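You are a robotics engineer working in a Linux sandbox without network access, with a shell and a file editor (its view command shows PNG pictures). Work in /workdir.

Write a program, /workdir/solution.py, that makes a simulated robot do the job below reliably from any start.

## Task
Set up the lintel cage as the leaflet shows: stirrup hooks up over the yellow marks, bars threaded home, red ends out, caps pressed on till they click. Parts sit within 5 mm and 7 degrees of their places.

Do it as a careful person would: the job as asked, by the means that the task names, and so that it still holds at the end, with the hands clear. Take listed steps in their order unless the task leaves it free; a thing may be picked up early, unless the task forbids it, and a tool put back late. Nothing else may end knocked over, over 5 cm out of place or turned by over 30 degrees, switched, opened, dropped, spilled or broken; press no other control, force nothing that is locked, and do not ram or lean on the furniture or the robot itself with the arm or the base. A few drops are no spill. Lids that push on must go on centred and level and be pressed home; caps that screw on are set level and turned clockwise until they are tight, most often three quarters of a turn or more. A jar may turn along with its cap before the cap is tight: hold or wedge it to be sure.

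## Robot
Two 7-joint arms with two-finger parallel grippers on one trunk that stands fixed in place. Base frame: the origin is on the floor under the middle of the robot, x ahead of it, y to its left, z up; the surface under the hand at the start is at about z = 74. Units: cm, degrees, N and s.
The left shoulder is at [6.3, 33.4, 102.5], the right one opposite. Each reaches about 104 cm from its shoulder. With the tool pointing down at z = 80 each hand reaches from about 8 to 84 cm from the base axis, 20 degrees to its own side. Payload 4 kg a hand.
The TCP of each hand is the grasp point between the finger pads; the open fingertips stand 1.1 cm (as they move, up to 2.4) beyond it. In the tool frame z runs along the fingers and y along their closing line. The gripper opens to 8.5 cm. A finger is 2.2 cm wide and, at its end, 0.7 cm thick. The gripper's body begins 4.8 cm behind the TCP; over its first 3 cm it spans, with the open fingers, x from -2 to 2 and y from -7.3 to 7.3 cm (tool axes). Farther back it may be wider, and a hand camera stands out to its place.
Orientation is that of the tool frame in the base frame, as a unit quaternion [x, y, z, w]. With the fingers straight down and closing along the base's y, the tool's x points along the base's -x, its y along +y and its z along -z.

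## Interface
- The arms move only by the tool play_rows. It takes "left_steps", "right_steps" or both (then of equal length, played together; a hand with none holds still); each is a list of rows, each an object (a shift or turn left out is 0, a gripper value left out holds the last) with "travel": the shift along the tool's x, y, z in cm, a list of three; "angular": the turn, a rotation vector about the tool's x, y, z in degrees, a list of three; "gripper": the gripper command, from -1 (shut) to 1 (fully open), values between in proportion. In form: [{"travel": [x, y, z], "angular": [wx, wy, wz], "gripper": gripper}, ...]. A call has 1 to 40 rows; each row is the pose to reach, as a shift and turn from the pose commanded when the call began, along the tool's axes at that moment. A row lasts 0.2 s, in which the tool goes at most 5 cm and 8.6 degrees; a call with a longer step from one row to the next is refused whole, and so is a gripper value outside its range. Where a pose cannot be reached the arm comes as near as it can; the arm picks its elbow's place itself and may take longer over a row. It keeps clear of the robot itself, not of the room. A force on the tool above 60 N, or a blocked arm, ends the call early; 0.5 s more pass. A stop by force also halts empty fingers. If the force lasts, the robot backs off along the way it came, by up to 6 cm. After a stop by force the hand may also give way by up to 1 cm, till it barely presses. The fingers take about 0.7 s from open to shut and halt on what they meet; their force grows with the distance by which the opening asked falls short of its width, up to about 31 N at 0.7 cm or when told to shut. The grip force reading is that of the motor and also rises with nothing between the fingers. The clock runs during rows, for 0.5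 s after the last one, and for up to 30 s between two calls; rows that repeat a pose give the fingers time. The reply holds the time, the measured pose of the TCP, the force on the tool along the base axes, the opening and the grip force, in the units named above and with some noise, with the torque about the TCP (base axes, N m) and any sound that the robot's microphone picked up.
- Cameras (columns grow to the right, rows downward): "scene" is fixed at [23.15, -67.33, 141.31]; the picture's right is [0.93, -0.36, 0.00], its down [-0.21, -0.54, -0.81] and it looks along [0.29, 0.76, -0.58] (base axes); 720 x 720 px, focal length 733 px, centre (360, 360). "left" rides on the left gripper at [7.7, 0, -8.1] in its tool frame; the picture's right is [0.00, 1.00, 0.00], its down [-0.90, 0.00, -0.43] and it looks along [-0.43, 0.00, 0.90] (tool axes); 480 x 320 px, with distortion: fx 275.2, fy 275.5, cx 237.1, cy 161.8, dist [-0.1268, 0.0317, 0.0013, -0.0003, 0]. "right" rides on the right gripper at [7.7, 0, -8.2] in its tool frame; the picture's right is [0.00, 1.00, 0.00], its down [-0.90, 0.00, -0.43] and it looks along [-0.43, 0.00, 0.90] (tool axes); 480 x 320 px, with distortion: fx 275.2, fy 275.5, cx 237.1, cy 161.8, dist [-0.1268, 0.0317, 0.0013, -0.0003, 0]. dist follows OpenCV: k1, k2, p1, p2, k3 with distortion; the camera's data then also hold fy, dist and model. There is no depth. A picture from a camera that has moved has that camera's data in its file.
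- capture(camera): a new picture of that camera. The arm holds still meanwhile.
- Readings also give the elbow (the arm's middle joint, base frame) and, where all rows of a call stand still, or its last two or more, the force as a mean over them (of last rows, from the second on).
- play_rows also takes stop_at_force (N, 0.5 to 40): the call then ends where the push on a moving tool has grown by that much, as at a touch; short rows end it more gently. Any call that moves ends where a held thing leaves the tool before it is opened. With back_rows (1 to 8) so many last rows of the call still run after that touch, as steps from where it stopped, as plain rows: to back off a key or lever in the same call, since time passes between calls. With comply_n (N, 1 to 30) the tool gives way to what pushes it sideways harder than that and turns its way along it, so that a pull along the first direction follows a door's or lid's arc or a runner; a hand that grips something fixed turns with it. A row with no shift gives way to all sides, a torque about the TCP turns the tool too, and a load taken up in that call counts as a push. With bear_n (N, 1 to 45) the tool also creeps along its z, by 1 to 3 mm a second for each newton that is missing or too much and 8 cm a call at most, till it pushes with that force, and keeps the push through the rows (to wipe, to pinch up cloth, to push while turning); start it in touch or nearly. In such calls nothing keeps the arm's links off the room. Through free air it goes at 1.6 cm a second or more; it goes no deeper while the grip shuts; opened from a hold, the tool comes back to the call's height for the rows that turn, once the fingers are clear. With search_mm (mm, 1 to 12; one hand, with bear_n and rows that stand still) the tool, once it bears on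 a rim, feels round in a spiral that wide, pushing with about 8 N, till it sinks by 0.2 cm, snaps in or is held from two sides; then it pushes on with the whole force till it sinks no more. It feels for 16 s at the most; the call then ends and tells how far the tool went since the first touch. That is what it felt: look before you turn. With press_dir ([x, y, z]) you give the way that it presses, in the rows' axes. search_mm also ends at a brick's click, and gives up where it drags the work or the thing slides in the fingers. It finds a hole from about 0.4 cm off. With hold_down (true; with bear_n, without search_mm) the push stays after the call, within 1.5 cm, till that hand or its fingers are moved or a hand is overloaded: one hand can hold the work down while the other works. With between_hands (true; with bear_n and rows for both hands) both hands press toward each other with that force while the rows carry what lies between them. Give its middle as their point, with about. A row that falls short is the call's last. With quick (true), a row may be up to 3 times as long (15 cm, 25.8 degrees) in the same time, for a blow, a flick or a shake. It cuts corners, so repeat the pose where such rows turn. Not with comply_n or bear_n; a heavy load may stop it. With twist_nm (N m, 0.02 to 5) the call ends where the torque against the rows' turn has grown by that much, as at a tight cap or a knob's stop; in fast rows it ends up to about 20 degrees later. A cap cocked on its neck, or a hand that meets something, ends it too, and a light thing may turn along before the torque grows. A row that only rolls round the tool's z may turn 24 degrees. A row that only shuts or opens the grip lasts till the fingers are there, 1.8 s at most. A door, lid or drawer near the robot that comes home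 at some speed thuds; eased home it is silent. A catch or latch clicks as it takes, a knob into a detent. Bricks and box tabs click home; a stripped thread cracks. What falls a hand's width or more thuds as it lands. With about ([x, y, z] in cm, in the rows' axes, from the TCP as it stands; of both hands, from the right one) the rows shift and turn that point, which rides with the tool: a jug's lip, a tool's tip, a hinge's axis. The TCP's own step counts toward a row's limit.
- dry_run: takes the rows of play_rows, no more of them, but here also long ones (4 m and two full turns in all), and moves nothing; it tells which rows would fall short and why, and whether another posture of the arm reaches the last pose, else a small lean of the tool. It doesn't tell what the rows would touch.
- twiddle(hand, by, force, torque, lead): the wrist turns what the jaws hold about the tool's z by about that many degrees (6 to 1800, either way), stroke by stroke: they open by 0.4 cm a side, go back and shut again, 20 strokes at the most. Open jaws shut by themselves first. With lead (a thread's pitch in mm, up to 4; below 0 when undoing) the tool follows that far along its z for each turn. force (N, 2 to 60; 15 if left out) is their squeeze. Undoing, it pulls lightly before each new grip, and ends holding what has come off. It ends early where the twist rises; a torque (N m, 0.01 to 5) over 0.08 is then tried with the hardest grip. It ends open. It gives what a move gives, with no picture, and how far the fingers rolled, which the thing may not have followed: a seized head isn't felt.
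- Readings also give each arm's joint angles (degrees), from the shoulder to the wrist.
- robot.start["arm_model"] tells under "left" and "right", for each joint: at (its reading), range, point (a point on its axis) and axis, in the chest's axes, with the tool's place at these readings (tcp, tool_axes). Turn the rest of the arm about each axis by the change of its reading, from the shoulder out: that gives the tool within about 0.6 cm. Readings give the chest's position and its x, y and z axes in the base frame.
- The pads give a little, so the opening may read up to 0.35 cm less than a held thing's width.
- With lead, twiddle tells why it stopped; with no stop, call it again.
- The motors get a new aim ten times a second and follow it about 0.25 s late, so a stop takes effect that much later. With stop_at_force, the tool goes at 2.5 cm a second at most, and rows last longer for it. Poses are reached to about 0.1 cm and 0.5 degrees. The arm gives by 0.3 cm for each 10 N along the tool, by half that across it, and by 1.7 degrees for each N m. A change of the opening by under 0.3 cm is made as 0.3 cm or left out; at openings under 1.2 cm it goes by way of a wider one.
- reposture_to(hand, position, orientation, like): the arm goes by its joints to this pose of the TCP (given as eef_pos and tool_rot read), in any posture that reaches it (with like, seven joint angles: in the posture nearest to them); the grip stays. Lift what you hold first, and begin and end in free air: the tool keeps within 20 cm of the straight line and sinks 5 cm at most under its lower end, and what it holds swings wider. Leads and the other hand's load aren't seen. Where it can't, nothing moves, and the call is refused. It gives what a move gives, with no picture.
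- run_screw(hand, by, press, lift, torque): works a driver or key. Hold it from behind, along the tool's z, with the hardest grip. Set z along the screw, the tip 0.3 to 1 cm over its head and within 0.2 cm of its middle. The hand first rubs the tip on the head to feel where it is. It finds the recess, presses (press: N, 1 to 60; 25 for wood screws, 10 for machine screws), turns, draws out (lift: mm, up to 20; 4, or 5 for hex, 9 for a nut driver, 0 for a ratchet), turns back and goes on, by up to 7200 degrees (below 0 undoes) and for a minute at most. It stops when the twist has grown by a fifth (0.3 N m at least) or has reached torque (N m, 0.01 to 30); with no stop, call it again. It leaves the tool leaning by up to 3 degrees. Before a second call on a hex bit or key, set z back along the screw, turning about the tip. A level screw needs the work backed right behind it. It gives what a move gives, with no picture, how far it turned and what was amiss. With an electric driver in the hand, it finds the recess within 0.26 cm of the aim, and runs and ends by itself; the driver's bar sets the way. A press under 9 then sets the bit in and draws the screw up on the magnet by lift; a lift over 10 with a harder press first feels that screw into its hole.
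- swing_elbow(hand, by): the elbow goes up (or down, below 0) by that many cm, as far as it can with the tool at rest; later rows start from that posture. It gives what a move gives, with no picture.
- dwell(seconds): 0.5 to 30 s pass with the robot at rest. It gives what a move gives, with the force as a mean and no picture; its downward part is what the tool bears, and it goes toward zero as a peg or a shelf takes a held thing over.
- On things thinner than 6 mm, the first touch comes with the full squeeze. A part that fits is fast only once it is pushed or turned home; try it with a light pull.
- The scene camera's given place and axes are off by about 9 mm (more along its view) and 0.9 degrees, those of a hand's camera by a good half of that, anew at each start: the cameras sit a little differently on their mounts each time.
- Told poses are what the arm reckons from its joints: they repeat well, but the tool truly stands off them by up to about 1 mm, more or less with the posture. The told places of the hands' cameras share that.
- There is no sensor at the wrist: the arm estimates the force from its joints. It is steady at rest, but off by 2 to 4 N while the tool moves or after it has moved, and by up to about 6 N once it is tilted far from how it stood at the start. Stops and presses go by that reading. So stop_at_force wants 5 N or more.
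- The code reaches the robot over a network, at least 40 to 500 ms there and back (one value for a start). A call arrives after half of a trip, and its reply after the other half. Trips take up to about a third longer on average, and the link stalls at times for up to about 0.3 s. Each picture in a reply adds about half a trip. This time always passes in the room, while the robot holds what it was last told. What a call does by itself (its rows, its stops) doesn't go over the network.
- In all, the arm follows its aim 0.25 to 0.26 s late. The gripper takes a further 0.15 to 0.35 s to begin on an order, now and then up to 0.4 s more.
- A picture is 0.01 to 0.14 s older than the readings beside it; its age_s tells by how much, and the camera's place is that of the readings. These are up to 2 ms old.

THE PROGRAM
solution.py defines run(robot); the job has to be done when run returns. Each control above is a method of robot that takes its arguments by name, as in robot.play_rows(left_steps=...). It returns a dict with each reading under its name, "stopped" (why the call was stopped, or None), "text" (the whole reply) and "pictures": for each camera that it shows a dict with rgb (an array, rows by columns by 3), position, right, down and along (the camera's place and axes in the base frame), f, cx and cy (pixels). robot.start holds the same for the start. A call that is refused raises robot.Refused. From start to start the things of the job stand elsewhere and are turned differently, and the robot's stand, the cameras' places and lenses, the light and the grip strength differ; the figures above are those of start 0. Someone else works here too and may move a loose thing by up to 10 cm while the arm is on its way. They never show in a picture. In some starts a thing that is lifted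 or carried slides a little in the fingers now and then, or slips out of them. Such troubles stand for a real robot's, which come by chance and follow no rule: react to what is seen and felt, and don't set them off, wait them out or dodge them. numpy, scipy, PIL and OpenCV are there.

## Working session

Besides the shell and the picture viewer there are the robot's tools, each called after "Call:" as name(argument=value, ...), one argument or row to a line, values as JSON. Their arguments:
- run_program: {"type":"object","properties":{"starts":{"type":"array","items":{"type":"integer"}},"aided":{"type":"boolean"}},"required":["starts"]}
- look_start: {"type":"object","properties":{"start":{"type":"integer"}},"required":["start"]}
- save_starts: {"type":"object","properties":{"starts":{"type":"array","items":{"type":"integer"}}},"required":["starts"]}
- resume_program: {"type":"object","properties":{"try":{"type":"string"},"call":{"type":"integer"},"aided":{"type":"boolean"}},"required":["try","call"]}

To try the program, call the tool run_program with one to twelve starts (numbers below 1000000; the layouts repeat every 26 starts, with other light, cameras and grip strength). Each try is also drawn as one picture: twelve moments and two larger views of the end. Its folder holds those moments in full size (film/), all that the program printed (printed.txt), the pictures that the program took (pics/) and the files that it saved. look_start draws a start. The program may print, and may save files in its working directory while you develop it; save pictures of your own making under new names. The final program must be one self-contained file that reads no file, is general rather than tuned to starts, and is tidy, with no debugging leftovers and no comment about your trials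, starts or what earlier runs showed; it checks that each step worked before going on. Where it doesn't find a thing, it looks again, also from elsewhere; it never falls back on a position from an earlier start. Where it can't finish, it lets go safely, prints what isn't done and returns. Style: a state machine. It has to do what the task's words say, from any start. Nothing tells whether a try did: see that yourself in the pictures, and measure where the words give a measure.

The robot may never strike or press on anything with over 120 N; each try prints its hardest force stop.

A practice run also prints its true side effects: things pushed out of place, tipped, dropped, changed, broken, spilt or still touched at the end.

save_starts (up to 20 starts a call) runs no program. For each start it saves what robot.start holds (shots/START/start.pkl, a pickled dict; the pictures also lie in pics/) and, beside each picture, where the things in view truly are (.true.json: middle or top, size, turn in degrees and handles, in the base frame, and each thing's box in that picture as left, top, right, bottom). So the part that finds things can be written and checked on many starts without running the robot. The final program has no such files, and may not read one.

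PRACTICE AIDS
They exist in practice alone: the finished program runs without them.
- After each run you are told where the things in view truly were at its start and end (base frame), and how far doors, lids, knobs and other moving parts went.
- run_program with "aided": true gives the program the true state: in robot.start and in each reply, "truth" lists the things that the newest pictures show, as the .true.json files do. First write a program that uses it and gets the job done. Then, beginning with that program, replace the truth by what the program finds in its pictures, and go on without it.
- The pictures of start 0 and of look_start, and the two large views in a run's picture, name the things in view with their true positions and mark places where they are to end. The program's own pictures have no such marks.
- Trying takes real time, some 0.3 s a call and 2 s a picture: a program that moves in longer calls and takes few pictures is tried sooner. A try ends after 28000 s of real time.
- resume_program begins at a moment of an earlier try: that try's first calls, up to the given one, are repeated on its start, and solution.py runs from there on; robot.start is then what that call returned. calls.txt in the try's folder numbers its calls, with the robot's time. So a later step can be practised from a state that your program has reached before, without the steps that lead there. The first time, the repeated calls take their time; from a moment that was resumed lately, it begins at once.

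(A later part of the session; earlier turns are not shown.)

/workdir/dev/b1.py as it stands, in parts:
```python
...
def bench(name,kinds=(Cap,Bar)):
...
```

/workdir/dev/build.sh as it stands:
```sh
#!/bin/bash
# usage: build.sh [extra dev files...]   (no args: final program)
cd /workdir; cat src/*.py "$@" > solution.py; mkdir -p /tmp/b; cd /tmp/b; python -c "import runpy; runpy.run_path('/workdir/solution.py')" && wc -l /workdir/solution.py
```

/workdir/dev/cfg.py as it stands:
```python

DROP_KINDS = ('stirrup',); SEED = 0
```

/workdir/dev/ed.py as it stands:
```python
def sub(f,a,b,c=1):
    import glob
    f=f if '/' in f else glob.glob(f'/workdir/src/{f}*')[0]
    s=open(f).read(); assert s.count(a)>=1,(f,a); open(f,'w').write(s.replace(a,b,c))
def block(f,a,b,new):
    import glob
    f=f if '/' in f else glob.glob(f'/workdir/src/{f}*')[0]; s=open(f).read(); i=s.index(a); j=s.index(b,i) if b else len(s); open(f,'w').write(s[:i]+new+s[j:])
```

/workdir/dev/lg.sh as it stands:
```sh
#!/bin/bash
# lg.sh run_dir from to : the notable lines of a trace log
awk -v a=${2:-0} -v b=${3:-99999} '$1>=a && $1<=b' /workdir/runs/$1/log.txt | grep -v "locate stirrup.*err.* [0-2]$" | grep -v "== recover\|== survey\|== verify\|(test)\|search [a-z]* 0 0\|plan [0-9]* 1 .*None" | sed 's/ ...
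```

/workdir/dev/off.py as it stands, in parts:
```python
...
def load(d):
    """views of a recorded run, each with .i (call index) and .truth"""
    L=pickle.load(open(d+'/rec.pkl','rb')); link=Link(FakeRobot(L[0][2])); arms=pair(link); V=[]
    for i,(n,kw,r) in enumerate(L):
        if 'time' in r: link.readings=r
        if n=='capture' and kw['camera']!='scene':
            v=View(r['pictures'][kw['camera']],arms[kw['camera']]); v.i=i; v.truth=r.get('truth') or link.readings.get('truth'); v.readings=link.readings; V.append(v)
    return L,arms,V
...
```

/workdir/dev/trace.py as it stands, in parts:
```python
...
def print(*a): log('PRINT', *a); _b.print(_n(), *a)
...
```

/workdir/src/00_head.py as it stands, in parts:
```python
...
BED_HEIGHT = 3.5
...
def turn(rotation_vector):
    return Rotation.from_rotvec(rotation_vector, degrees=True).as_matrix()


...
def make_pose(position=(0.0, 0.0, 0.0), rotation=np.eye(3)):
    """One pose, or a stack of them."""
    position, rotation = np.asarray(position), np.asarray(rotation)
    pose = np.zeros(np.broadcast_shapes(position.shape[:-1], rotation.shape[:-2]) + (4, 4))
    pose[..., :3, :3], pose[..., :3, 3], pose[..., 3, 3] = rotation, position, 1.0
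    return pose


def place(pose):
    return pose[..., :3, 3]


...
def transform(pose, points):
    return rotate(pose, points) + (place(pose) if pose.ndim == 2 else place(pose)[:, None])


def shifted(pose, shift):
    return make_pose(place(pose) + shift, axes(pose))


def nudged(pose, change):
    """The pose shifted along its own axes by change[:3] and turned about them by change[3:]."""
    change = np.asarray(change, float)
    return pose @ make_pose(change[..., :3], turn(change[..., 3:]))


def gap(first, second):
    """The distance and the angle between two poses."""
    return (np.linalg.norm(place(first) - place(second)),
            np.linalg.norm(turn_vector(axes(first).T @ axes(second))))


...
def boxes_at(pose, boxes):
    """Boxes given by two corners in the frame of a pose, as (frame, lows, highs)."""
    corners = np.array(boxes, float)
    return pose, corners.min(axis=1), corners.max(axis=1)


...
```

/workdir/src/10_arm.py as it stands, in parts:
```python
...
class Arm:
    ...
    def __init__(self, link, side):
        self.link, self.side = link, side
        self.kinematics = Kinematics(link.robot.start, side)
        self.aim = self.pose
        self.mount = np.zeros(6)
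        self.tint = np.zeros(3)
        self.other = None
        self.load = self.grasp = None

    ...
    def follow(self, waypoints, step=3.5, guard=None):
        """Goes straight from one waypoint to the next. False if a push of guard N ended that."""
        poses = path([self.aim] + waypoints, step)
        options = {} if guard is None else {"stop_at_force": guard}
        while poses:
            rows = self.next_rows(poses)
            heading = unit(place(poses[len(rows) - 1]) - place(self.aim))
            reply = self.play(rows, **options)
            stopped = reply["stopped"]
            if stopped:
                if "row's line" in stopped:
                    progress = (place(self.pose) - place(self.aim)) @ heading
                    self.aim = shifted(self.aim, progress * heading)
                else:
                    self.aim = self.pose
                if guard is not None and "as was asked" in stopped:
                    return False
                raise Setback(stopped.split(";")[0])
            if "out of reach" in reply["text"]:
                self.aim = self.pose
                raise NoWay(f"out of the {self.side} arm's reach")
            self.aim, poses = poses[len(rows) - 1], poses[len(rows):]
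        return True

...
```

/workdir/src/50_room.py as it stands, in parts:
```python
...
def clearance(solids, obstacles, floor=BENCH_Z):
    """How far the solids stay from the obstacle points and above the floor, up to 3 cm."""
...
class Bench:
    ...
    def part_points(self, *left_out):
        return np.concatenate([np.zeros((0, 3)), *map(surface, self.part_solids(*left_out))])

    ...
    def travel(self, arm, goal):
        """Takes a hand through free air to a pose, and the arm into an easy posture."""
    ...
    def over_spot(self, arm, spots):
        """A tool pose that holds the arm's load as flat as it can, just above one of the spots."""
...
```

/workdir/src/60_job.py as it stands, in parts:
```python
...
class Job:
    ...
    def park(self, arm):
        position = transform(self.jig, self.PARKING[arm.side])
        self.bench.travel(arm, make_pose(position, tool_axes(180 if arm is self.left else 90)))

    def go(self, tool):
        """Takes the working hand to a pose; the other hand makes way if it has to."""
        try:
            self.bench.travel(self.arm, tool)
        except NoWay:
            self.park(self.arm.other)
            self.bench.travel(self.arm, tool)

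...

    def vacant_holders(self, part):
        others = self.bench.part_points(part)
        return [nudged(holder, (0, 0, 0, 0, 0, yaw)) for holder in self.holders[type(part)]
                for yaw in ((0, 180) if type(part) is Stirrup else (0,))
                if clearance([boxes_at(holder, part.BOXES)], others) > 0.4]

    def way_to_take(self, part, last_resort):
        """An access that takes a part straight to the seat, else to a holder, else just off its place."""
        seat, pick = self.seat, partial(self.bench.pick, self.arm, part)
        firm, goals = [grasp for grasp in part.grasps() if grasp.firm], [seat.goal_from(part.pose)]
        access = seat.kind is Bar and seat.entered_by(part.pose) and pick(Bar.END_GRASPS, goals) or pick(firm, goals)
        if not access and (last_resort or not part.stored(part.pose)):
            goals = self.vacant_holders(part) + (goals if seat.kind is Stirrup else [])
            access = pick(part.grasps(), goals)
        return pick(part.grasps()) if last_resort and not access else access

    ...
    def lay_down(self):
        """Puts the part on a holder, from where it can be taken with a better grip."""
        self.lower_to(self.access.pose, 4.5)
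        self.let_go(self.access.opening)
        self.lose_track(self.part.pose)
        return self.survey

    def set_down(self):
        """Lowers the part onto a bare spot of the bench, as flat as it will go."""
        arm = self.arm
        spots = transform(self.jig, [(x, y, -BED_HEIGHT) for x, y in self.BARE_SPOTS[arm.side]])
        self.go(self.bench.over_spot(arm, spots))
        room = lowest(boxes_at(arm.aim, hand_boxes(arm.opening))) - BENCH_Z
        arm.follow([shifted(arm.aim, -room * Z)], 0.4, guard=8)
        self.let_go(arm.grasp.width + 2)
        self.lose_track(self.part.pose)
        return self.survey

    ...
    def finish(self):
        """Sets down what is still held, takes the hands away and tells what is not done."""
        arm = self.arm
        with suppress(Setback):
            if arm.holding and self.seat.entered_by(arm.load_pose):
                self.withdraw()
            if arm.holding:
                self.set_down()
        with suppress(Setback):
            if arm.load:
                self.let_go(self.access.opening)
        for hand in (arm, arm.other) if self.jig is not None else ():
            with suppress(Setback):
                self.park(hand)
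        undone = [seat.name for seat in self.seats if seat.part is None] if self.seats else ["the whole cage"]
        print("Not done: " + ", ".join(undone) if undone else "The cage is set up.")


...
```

View /workdir/runs/023_start22/film.png

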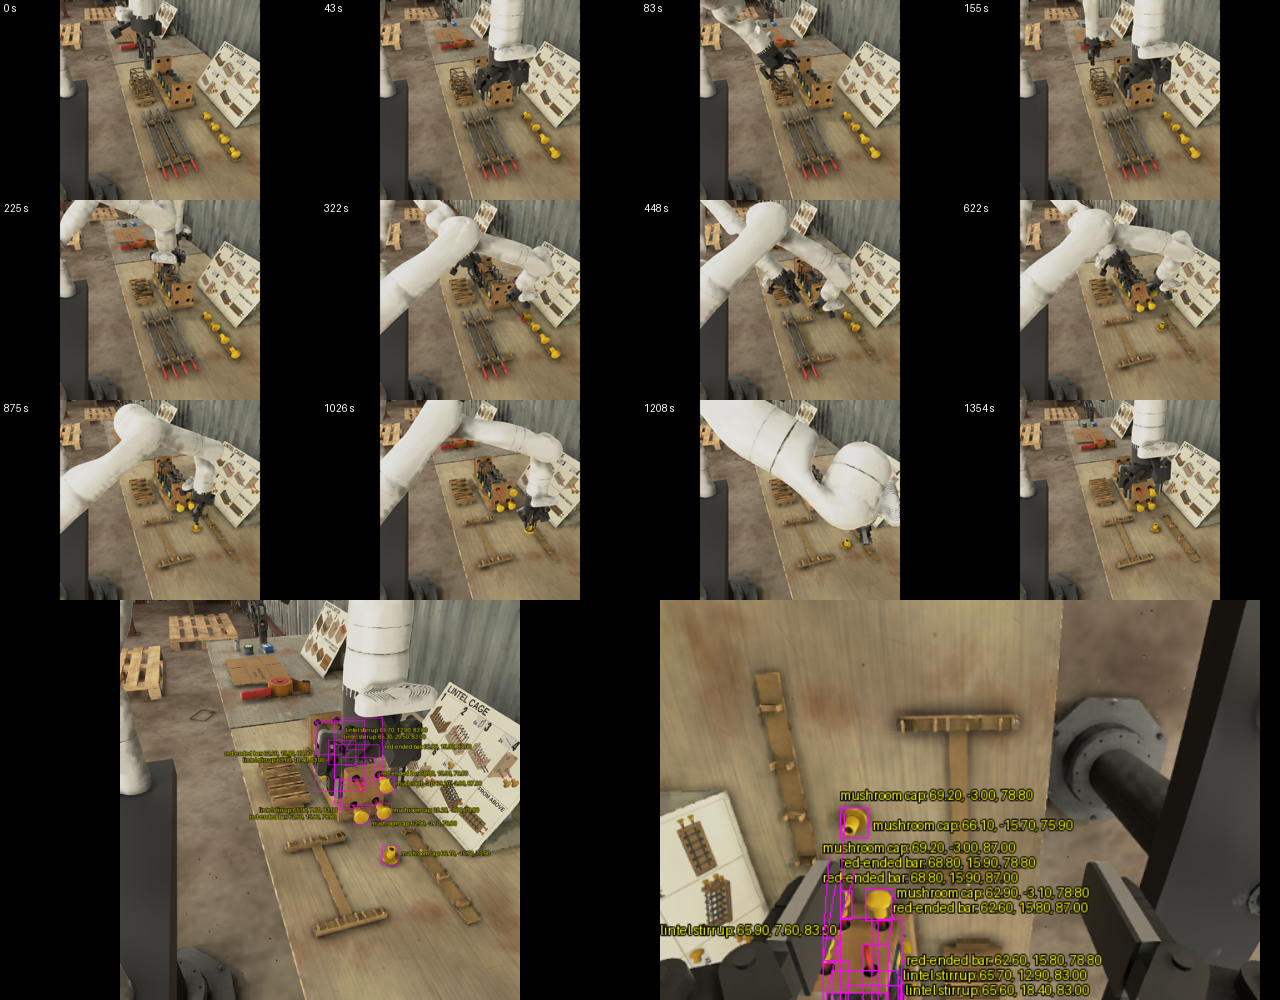

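```bash
cd /workdir; cat dev/calls.py; cat dev/rec.py; python - <<'E'
import pickle,glob
print(glob.glob('runs/023_start22/*'))
E
grep -h "let go" runs/023_*/log.txt | awk '{ if ($0 ~ /-2\.[0-9]+ +(9|10|1)\./) print }' | cut -c1-150; cat dev/snap.py
```

```text
exec(open('/workdir/dev/off.py').read())
L=pickle.load(open(sys.argv[1]+'/rec.pkl','rb')); a,b=(int(sys.argv[2]),int(sys.argv[3])) if len(sys.argv)>2 else (0,9999)
n0=int(sys.argv[1].rstrip('/').split('start')[1]); j=true_jig(n0)
for i,(n,kw,r) in enumerate(L):
    if not a<=i<b: continue
    h=kw.get('hand') or kw.get('camera') or ('left' if 'left_steps' in kw else 'right')
    if 'time' not in r: print(i,n,h,r.get('refused','')); continue
    st=kw.get(h+'_steps',[])
    print(i,r['time'],n[:6],h[0],len(st),'G' if 'stop_at_force' in kw else '',transform(inverse(j),r[h+'_eef_pos']),'w',r[h+'_width'],'F',np.round(r[h+'_wrist_force']),np.round(r[h+'_joint angles']).astype(int),(r.get('stopped') or '')[:50],r.get('heard',''))


# ---- development recorder ----
import pickle as _pickle, traceback as _tb, sys as _sys
class _Rec:
    def __init__(s, r): s._r = r; s.start = r.start; s.Refused = r.Refused; s.log = [('start', {}, r.start)]
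    def __getattr__(s, n):
        def f(**kw):
            try: r = getattr(s._r, n)(**kw)
            except s.Refused as e:
                s.log.append((n, kw, {'refused': str(e)})); raise
            s.log.append((n, kw, r)); return r
        return f
_run = run
def run(robot):
    r = _Rec(robot)
    try: _run(r)
    finally: _pickle.dump(r.log, open('rec.pkl', 'wb'))
['runs/023_start22/log.txt', 'runs/023_start22/film', 'runs/023_start22/calls.txt', 'runs/023_start22/cal.pkl', 'runs/023_start22/solution.py', 'runs/023_start22/rec.pkl', 'runs/023_start22/printed.txt', 'runs/023_start22/pics', 'runs/023_start22/film.png']
176   let go [ 3.12 -2.75  1.24 -0.29  0.12 -0.06] F [-1.49 -3.25  1.6 ] err [-0.01 -0.08 -0.02] 90
204   let go [-3.03 -2.57  1.11 -0.28 -0.19 -0.14] F [ 1.38 -2.25  0.1 ] err [ 0.03  0.12 -0.15] 90
275   let go [ 3.25 -2.82  9.94  1.43  0.06 -0.34] F [ 0.72 -3.48  0.5 ] err [ 0.11 -0.15  0.47] 90
308   let go [-3.09 -2.66  9.86  1.22  0.33 -0.09] F [-1.41 -2.65  2.7 ] err [-0.02  0.03  0.4 ] 90
180   let go [ 3.06 -2.65  1.12 -0.54  0.07  0.19] F [-0.83 -3.93  0.8 ] err [-0.09  0.04 -0.21] 90
208   let go [-3.08 -2.51  1.13 -0.36  0.08  0.11] F [ 0.7 -3.7 -0.9] err [ 0.01  0.2  -0.21] 90
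281   let go [ 3.17 -2.35  9.74  0.64  0.05  0.03] F [ 1.56 -3.19 -1.7 ] err [0.02 0.34 0.11] 90
312   let go [-3.14 -2.68  9.96  1.22  0.12 -0.03] F [-2.   -4.51  1.3 ] err [-0.05  0.04  0.42] 90
176   let go [ 3.08 -2.65  1.14 -0.46  0.14  0.15] F [ 0.18 -3.5  -1.4 ] err [-0.1   0.09 -0.12] 90
206   let go [-3.14 -2.63  1.21 -0.13 -0.04  0.18] F [-0.14 -2.9  -0.9 ] err [-0.02  0.15 -0.06] 90
280   let go [ 3.13 -2.26  9.79  0.9   0.06 -0.13] F [-0.31 -4.11 -2.8 ] err [-0.04  0.49  0.23] 90
313   let go [-3.15 -2.81 10.08  1.41 -0.02  0.18] F [ 2.22 -5.15  2.  ] err [-0.02 -0.01  0.62] 90
178   let go [ 3.   -2.77  1.14 -0.4   0.12  0.05] F [-1.24 -2.08 -0.6 ] err [-0.04 -0.04 -0.12] 90
210   let go [-3.26 -2.77  1.38 -0.06  0.26  0.17] F [-3.76 -3.03  1.8 ] err [ 0.   -0.05  0.12] 90
286   let go [ 3.08 -2.8   9.9   1.19 -0.15  0.06] F [-3.26 -3.04 -0.  ] err [-0.06 -0.06  0.43] 90
317   let go [-3.07 -2.82 10.03  1.51  0.4  -0.12] F [-3.95 -2.73  1.6 ] err [ 0.09 -0.1   0.57] 90
174   let go [ 3.09 -2.83  1.45  0.19  0.13 -0.06] F [-2.07 -5.03  0.7 ] err [ 0.04 -0.13  0.18] 90
208   let go [-3.09 -2.8   1.37 -0.05 -0.14  0.04] F [-5.39 -5.02  1.  ] err [ 0.09 -0.07  0.1 ] 90
181   let go [ 3.16 -2.76  1.15 -0.29  0.06  0.06] F [ 0.15 -4.8  -0.5 ] err [-0.09 -0.02 -0.12] 90
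211   let go [-3.09 -2.91  1.11 -0.46 -0.28  0.06] F [ 3.4  -5.36  2.4 ] err [-0.02 -0.21 -0.16] 90
286   let go [ 3.17 -2.81  9.85  1.13  0.37  0.05] F [ 1.47 -5.01  0.8 ] err [-0.08 -0.08  0.37] 90
319   let go [-3.11 -2.76  9.84  1.23 -0.06  0.1 ] F [ 0.52 -4.37  0.3 ] err [-0.04 -0.06  0.37] 90
# snap.py run_dir call state : job state at the first entry of `state` at that call -> dev/snap_data.py
exec(open('/workdir/dev/replay.py').read())
import io, base64, zlib
d,n,state=sys.argv[1],int(sys.argv[2]),sys.argv[3]
job,V,L=replay(d,n,state)
class P(pickle.Pickler):
    def persistent_id(s,o):
        if o is job.link.robot: return 'robot'
        if isinstance(o,type) and o.__name__ in 'Job Link Arm Kinematics Bench Seat Stirrup Bar Cap Grasp Access'.split(): return o.__name__
job.link.readings=None; job.bench.fixture_points=np.float32(job.bench.fixture_points)
b=io.BytesIO(); P(b).dump(job.__dict__)
open('/workdir/dev/snap_data.py','w').write(f'''
import io as _io, base64 as _b64, zlib as _z
def run(robot):
    class U(_pickle.Unpickler):
        def persistent_load(s, p): return robot if p == 'robot' else globals()[p]
    job = Job(robot); job.__dict__.update(U(_io.BytesIO(_z.decompress(_b64.b64decode({base64.b64encode(zlib.compress(b.getvalue()))!r})))).load())
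    job.link.readings = robot.start
    if 'experiment' in globals(): return experiment(job)
    job.find_jig = job.{state}; job.run()
''')
```

```bash
cd /workdir; python - <<'E'
import pickle,glob
L=pickle.load(open('runs/023_start22/rec.pkl','rb'))
print(L[316][2]['stopped']); print(L[381][2]['stopped'])
print(set(r.get('stopped','')[30:] for n,k,r in L if r.get('stopped')))
E
python dev/calls.py runs/023_start22 290 325; dev/lg.sh 023_start22 265 325
```

```text
stopped in row 30 (right hand): the force on the tool changed by as much as was asked; the commanded pose now lies on the row's line, as far along as the tool got
stopped in row 9 (right hand): the force on the tool changed by as much as was asked; the commanded pose now lies on the row's line, as far along as the tool got
{": the force on the tool changed by as much as was asked; the commanded pose now lies on the row's line, as far along as the tool got", " the force on the tool changed by as much as was asked; the commanded pose now lies on the row's line, as far along as the tool got", ' the held thing left the tool; the commanded pose is now the measured one'}
290 498.9 play_r r 1  [  3.2  -23.54  15.07] w 3.2 F [ 0.  2. -1.] [ 17  54  15  50 -43  76 -87]  
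291 capture right 
292 capture left 
293 502.0 play_r r 10  [-21.68 -43.11   4.08] w 3.2 F [-0.  2. -1.] [ -3  37  11 116 -51  48 -35]  
294 503.0 dwell r 0  [-21.65 -43.08   4.07] w 3.2 F [-0.  2. -1.] [ -3  37  11 116 -51  48 -35]  
295 503.8 play_r r 1  [-21.56 -43.22   4.08] w 3.2 F [-1.  2. -1.] [ -3  37  11 115 -50  49 -36]  
296 capture right 
297 504.6 play_r r 1  [-21.57 -43.23   4.06] w 3.2 F [-1.  2. -2.] [ -3  37  11 115 -50  49 -36]  
298 507.4 play_r r 11 G [-21.41 -40.64  -0.41] w 3.2 F [-2.  0.  0.] [ -3  43   7 117 -58  42 -30]  
299 508.8 play_r r 1  [-21.44 -40.66  -0.38] w 0.96 F [-4.  0. -1.] [ -3  43   7 117 -57  42 -30]  
300 509.8 play_r r 2  [-21.34 -40.72   2.69] w 0.96 F [-1.  2. -4.] [ -2  39   9 116 -54  46 -35]  
301 511.9 play_r r 6  [ -3.05 -43.51  10.74] w 0.96 F [-2.  1. -4.] [  0  48  14  73 -42  73 -61]  
302 512.9 play_r l 2  [-18.69 -17.51  25.28] w 8.52 F [ 1. -1.  1.] [ 29  17 -24 100  35  46 121]  
303 capture left 
304 capture right 
305 514.1 play_r r 1  [ -3.11 -43.28  10.54] w 0.96 F [-2.  0. -2.] [  0  48  14  74 -43  72 -61]  
306 522.6 play_r r 40 G [ -3.09 -23.64  10.64] w 0.96 F [-2. -0. -4.] [ 18  48  12  72 -45  63 -77]  
307 524.4 play_r r 6 G [ -3.06 -20.64  10.64] w 0.96 F [-2. -1. -5.] [ 22  49  14  70 -46  63 -80]  
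308 525.1 play_r r 1  [ -3.13 -20.5   10.65] w 0.96 F [-1. -0. -5.] [ 22  49  14  71 -46  63 -80]  
309 526.5 play_r r 1  [ -3.09 -20.48  10.66] w 3.2 F [-1.  1. -2.] [ 22  49  14  70 -46  63 -80]  
310 527.7 play_r r 3  [ -3.11 -23.09  14.91] w 3.2 F [-1.  4. -1.] [ 20  46  14  69 -44  68 -81]  
311 529.1 play_r r 4  [ -3.   -36.99  15.11] w 3.2 F [ 0.  3. -2.] [  6  44  15  71 -42  74 -69]  
312 capture right 
313 529.9 play_r r 1  [ -2.98 -37.03  15.1 ] w 3.2 F [ 0.  3. -2.] [  6  44  15  71 -42  74 -69]  
314 532.7 play_r r 11 G [ -3.   -34.36  10.77] w 3.2 F [-1.  2. -0.] [  8  47  14  74 -44  68 -68]  
315 534.0 play_r r 1  [ -3.   -34.38  10.76] w 0.96 F [-1.  2. -0.] [  8  47  14  74 -44  68 -68]  
316 540.5 play_r r 31 G [ -3.04 -21.31  10.71] w 0.96 F [-3. -1.  1.] [ 20  49  12  71 -46  63 -79] stopped in row 30 (right hand): the force on the t 
317 541.2 play_r r 1  [ -3.04 -21.32  10.71] w 0.96 F [-4. -3.  2.] [ 19  49  12  71 -46  63 -79]  
318 542.8 play_r r 1  [ -3.05 -21.32  10.69] w 3.2 F [-1.  0. -2.] [ 19  49  12  71 -46  63 -79]  
319 544.1 play_r r 3  [ -3.   -23.72  14.86] w 3.2 F [-1.  1. -2.] [ 18  46  12  70 -44  68 -80]  
320 545.1 dwell r 0  [ -3.   -23.72  14.85] w 3.2 F [-1.  1. -2.] [ 18  46  12  70 -44  68 -80]  
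321 545.9 play_r r 1  [ -3.01 -23.57  15.18] w 3.2 F [-2.  1. -2.] [ 19  45  13  69 -43  68 -82]  
322 capture right 
323 capture left 
324 548.4 play_r r 8  [  8.32 -40.95   4.48] w 3.2 F [-2.  1. -1.] [  0  68  13  41 -43  79 -74]  
265 locate bar [0.95] [-17.62 -35.96 -1.48 -0.01 -0.05 0.13] err [ 0.07 0.09 -0.04] 90
268 == thread_bar upper far bar
273 load [0.74] 1 change [ 0.08 -0.25 0.18 -0.19 -0.03 0.17] err [ 0.07 -0.24 0.14] 90
277 let go [ 3.1 -16.11 9.66 0.24 -0.08 0.18] F [-1.42 -1.07 -1.7 ] err [ 0.01 -0.07 0.2 ] 91
279 == pick upper far bar
281 locate bar [0.74] [ 3.1 -16. 9.63 0.29 0.01 0.14] err [ 0.01 -0.06 0.17] 90
284 == thread_bar upper far bar
285 ! stopped in row 30 (right hand): the force on the tool change None F [-2.1 -0.6 0.6]
286 let go [ 3.08 -2.8 9.9 1.19 -0.15 0.06] F [-3.26 -3.04 -0. ] err [-0.06 -0.06 0.43] 90
292 locate bar [0.6] [ 3.05 -2.61 9.66 0.41 0.01 -0.15] err [0.01 0.13 0.2 ] 90
292 == pick upper near bar
296 locate bar [0.74] [-21.42 -35.88 -1.49 0.63 -0.16 -0.01] err [ 0.07 0.1 -0.05] 90
299 == thread_bar upper near bar
304 load [0.86] 1 change [ 0.03 -0.28 0.07 -0.47 -0.02 0.41] err [-0.02 -0.12 0.05] 89
308 let go [ -3.13 -15.99 9.59 -0.04 0.18 0.14] F [-1. -0.08 -4.6 ] err [-0.03 -0.17 0.02] 90
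310 == pick upper near bar
312 locate bar [0.81] [ -3.23 -15.88 9.55 -0.11 0.01 0.34] err [-0.02 -0.06 0.09] 90
315 == thread_bar upper near bar
316 ! stopped in row 30 (right hand): the force on the tool change None F [-2.8 -0.9 1.1]
317 let go [-3.07 -2.82 10.03 1.51 0.4 -0.12] F [-3.95 -2.73 1.6 ] err [ 0.09 -0.1 0.57] 90
323 locate bar [0.75] [-3.29 -2.68 9.68 0.42 0.01 0.28] err [-0.13 0.04 0.22] 90
323 == pick upper far cap
325 locate cap [0.98] [ 8.49 -36.72 -1.05 -0.42 -1.05 -1.03] err [0.09 0.02 0.1 ] 90
```

```bash
cd /workdir; cat dev/replay.py; cat dev/x1.py; time python dev/snap.py runs/023_start22 368 choose 2>&1 | tail -3; ls -la dev/snap_data.py
```

```text
# replay(dir, n): runs that try's own program on its recorded replies up to call n; gives (namespace, job)
exec(open('/workdir/dev/off.py').read())
class Stop(BaseException): pass
def replay(d,n,state=None):
    d=os.path.abspath(d); L=pickle.load(open(d+'/rec.pkl','rb')); cwd=os.getcwd(); os.makedirs('/tmp/b',exist_ok=True); os.chdir('/tmp/b')
    class R:
        class Refused(Exception): pass
        start=L[0][2]; log=[L[0]]
        def __getattr__(s,name):
            def f(**kw):
                i=len(s.log)
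                if i>n: raise Stop
                assert L[i][0]==name,(i,name,L[i][0]); s.log.append(L[i])
                if 'refused' in L[i][2]: raise s.Refused(L[i][2]['refused'])
                return L[i][2]
            return f
    ns={}; exec(compile(open(d+'/solution.py').read(),d+'/solution.py','exec'),ns); job=ns['Job'](R()); ns['VIEWS']=V=[]
    ns['_wrap'](ns['Arm'],'look',lambda s,r,b: (setattr(r,'i',len(R.log)-1),V.append(r),[x.__dict__.pop(k,None) for x in V[:-8] for k in('streaks','layers','balanced')]))
    ns['print']=lambda *a:None
    def halt(s):
        if len(R.log)>n: raise Stop
    if state: ns['_wrap'](ns['Job'],state,before=halt)
    try: job.run()
    except Stop: pass
    os.chdir(cwd)
    for o in [job,job.bench,job.left,job.right,job.left.kinematics,job.right.kinematics,*job.seats,*job.bench.parts,*V]: o.__class__=globals()[type(o).__name__]
    for s in job.seats: s.kind=globals()[s.kind.__name__]
    job.holders={globals()[k.__name__]:v for k,v in job.holders.items()}
    return job,V,L
def worst(solids,P):
    out=[]
    for k,(f,lo,hi) in enumerate(solids):
        l=(P-place(f))@axes(f); o=np.maximum(lo[:,None]-l,l-hi[:,None]).max(2); b,i=np.unravel_index(o.argmin(),o.shape); out.append((round(o.min(),2),k,int(b),P[i]))
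    return min(out,key=lambda t:t[0])

def rep(job, tag, cam='left'):
    R = job.link.call('capture', camera=cam)
    log(tag, job.link.readings['time'], 'tcp', _inJ(job.arm.pose)[:3], job.arm.opening, job.arm.force, job.arm.reading('torque'),
        [(transform(inverse(job.jig), t['centre']), t['tilt']) for t in R['truth'] if 'stirrup' in t['name']])
def experiment(job):
    arm, seat = job.arm, job.seat
    rep(job, 'start')
    for k in range(4):
        arm.follow([shifted(arm.aim, 4 * Z)]); rep(job, 'up')
    for k in range(10):
        job.link.call('dwell', seconds=2 if k < 6 else 10); rep(job, 'wait')
-rw-r--r-- 1 agent agent 147031 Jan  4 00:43 dev/snap_data.py
real	0m32.030s
user	0m33.394s
sys	0m1.368s
```

```bash
cd /workdir; python - <<'E'
exec(open('dev/ed.py').read())
sub('10','''                    progress = (place(self.pose) - place(self.aim)) @ heading
                    self.aim = shifted(self.aim, progress * heading)
''','''                    row = min([self.aim] + poses, key=lambda pose: gap(pose, self.pose)[0])
                    self.aim = shifted(row, (place(self.pose) - place(row)) @ heading * heading)
''')
sub('10','''        self.aim = self.pose
        self.mount''','''        self.aim = self.home = self.pose
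        self.mount''')
block('60','    def vacant_holders','    def way_to_take','''    def bare_spots(self):
        return transform(self.jig, [(x, y, -BED_HEIGHT) for x, y in self.BARE_SPOTS[self.arm.side]])

    def resting_places(self, part):
        """Where a part can be laid down for a new grip: on a vacant holder, a cap also on its side."""
        poses, others = self.holders[type(part)], self.bench.part_points(part)
        if type(part) is Stirrup:
            poses = poses + [nudged(pose, (0, 0, 0, 0, 0, 180)) for pose in poses]
        if type(part) is Cap:
            poses = poses + [make_pose(spot + 1.9 * Z, turn(yaw * Z))
                             for spot in self.bare_spots() for yaw in (0, -90, 90)]
        return [pose for pose in poses if clearance([boxes_at(pose, part.BOXES)], others, floor=0.0) > 0.4]

''')
sub('60','self.vacant_holders(','self.resting_places(',5)
sub('60','''        spots = transform(self.jig, [(x, y, -BED_HEIGHT) for x, y in self.BARE_SPOTS[arm.side]])
        self.go(self.bench.over_spot(arm, spots))
''','''        self.go(self.bench.over_spot(arm, self.bare_spots()))
''')
sub('60','''            with suppress(Setback):
                self.park(hand)
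''','''            with suppress(Setback):
                self.park(hand)
        for hand in (arm, arm.other):
            with suppress(Setback):
                self.bench.travel(hand, hand.home)
''')
sub('60','"""Puts the part on a holder, from where it can be taken with a better grip."""','"""Puts the part in a resting place, from where it can be taken with a better grip."""')
sub('60','else to a holder, else just off its place','else to a resting place, else just up')
E
dev/build.sh dev/trace.py dev/snap_data.py dev/rec.py
```

```text
1932 /workdir/solution.py
```

Call:
resume_program(
  try="023_start22",
  call=368,
  aided=true,
)

```text
start 22: the program crashed; ended at 768 s after 66 calls; force stops 0; side effects: none; picture: runs/024_start22/film.png
truly, at the start (base frame, cm): lintel stirrup middle [47.9, 31.1, 80.3], turned -89.0 degrees; lintel stirrup middle [48.0, 26.1, 80.3], turned -89.0 degrees; lintel stirrup middle [48.1, 21.1, 80.3], turned -89.0 degrees; lintel stirrup middle [48.2, 16.1, 80.3], turned -89.0 degrees; lintel stirrup middle [48.3, 11.1, 80.3], turned -89.0 degrees; red-ended bar middle [44.9, -17.8, 76.1], turned -179.0 degrees; red-ended bar middle [48.7, -17.8, 76.1], turned 1.0 degrees; red-ended bar middle [52.7, -17.7, 76.1], turned 1.0 degrees; red-ended bar middle [56.9, -17.6, 76.1], turned -179.0 degrees; mushroom cap middle [74.7, -10.2, 76.4], turned 177.0 degrees; mushroom cap middle [74.8, -18.0, 76.4], turned 177.0 degrees; mushroom cap middle [75.0, -25.8, 76.4], turned 177.0 degrees; mushroom cap middle [75.1, -33.6, 76.4], turned 177.0 degrees
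truly, at the end (base frame, cm): lintel stirrup middle [65.3, 29.5, 83.0], turned -90.0 degrees; lintel stirrup middle [65.5, 24.1, 83.0], turned 91.0 degrees; lintel stirrup middle [65.6, 18.4, 83.0], turned -89.0 degrees; lintel stirrup middle [65.7, 12.9, 83.0], turned 91.0 degrees; lintel stirrup middle [65.9, 7.6, 83.0], turned -88.0 degrees; red-ended bar middle [62.6, 15.8, 87.0], turned -179.0 degrees; red-ended bar middle [68.8, 15.9, 87.0], turned 1.0 degrees; red-ended bar middle [62.6, 15.8, 78.8], turned 1.0 degrees; red-ended bar middle [68.8, 15.9, 78.8], turned -179.0 degrees; mushroom cap middle [69.2, -3.0, 87.0], turned 9.0 degrees; mushroom cap middle [62.9, -3.1, 87.0], turned 1.0 degrees; mushroom cap middle [62.9, -3.1, 78.8], turned 178.0 degrees; mushroom cap middle [69.2, -3.0, 78.8], turned 179.0 degrees
Traceback (most recent call last):
  File "solution.py", line 1931, in run
    try: _run(r)
         ~~~~^^^
  File "solution.py", line 1914, in run
    job.find_jig = job.choose; job.run()
                               ~~~~~~~^^
  File "solution.py", line 1463, in run
    self.finish()
    ~~~~~~~~~~~^^
  File "solution.py", line 1880, in g
    r = f(s, *a, **k)
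  File "solution.py", line 1852, in finish
    self.bench.travel(hand, hand.home)
                            ^^^^^^^^^
AttributeError: 'Arm' object has no attribute 'home'
```

```bash
cd /workdir; dev/lg.sh 024_start22; echo "
DROP_KINDS = ('bar','cap'); SEED = 0" > dev/cfg.py; dev/build.sh dev/trace.py dev/drop.py dev/cfg.py dev/rec.py; df -h /workdir | tail -1; du -sh runs
```

```text
0 plan 73 10 cpu 2.0 [2.9 0.31 4.05] [-0. 2.43 1.33] [-0.21 0.68 -0.7 ]
0 == pick upper near cap
3 locate cap [1.0] [ 2.9 -34.53 -1.52 55.69 83.12 87.44] err [-0.14 -0.1 0.12] 180
6 == lift upper near cap
10 load [0.96] 1 change [-0.01 0. 0.01 -2.63 1.11 -1.19] err [-0.03 0.06 0.06] 178
10 == lay_down upper near cap
17 load [0.8] 1 change [-0.03 -0.11 0.04 0.49 1.17 -1.11] err [0.05 0.02 0.05] 92
21 let go [ 0.11 -34.02 -1.61 0.01 -0.55 89.02] F [-0.98 1.02 0.4 ] err [-0.04 -0.03 0.03] 91
39 search cap 1 1 views 6
39 locate cap [0.8] [ -0.59 -34.09 -1.9 -21.15 -12.85 89.11] err [-0.04 -0.02 0.15] 70
39 == pick upper near cap
41 locate cap [0.93] [ -0.61 -33.98 -1.99 -20.85 -12.52 89.28] err [-0.06 0.09 0.06] 70
44 == press_cap upper near cap
50 load [0.9] 1 change [ 0.05 -0.07 -0. 0.34 0.01 -0.03] err [0.01 0.01 0.09] 91
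54 ! snap F [ -3.4 -23.3 0.6]
55 let go [ -3.28 -21.59 9.66 -0.64 0.11 -0.83] F [ 1.02 -4.42 -2.3 ] err [0.04 0.03 0.1 ] 90
61 locate cap [0.91] [ -3.2 -21.61 9.52 -0.1 -0.02 -0.24] err [0.01 0.01 0.06] 90
61 == finish None
1949 /workdir/solution.py
/dev/vda        252G  4.3G   77G   6% /
2.8G	runs
```

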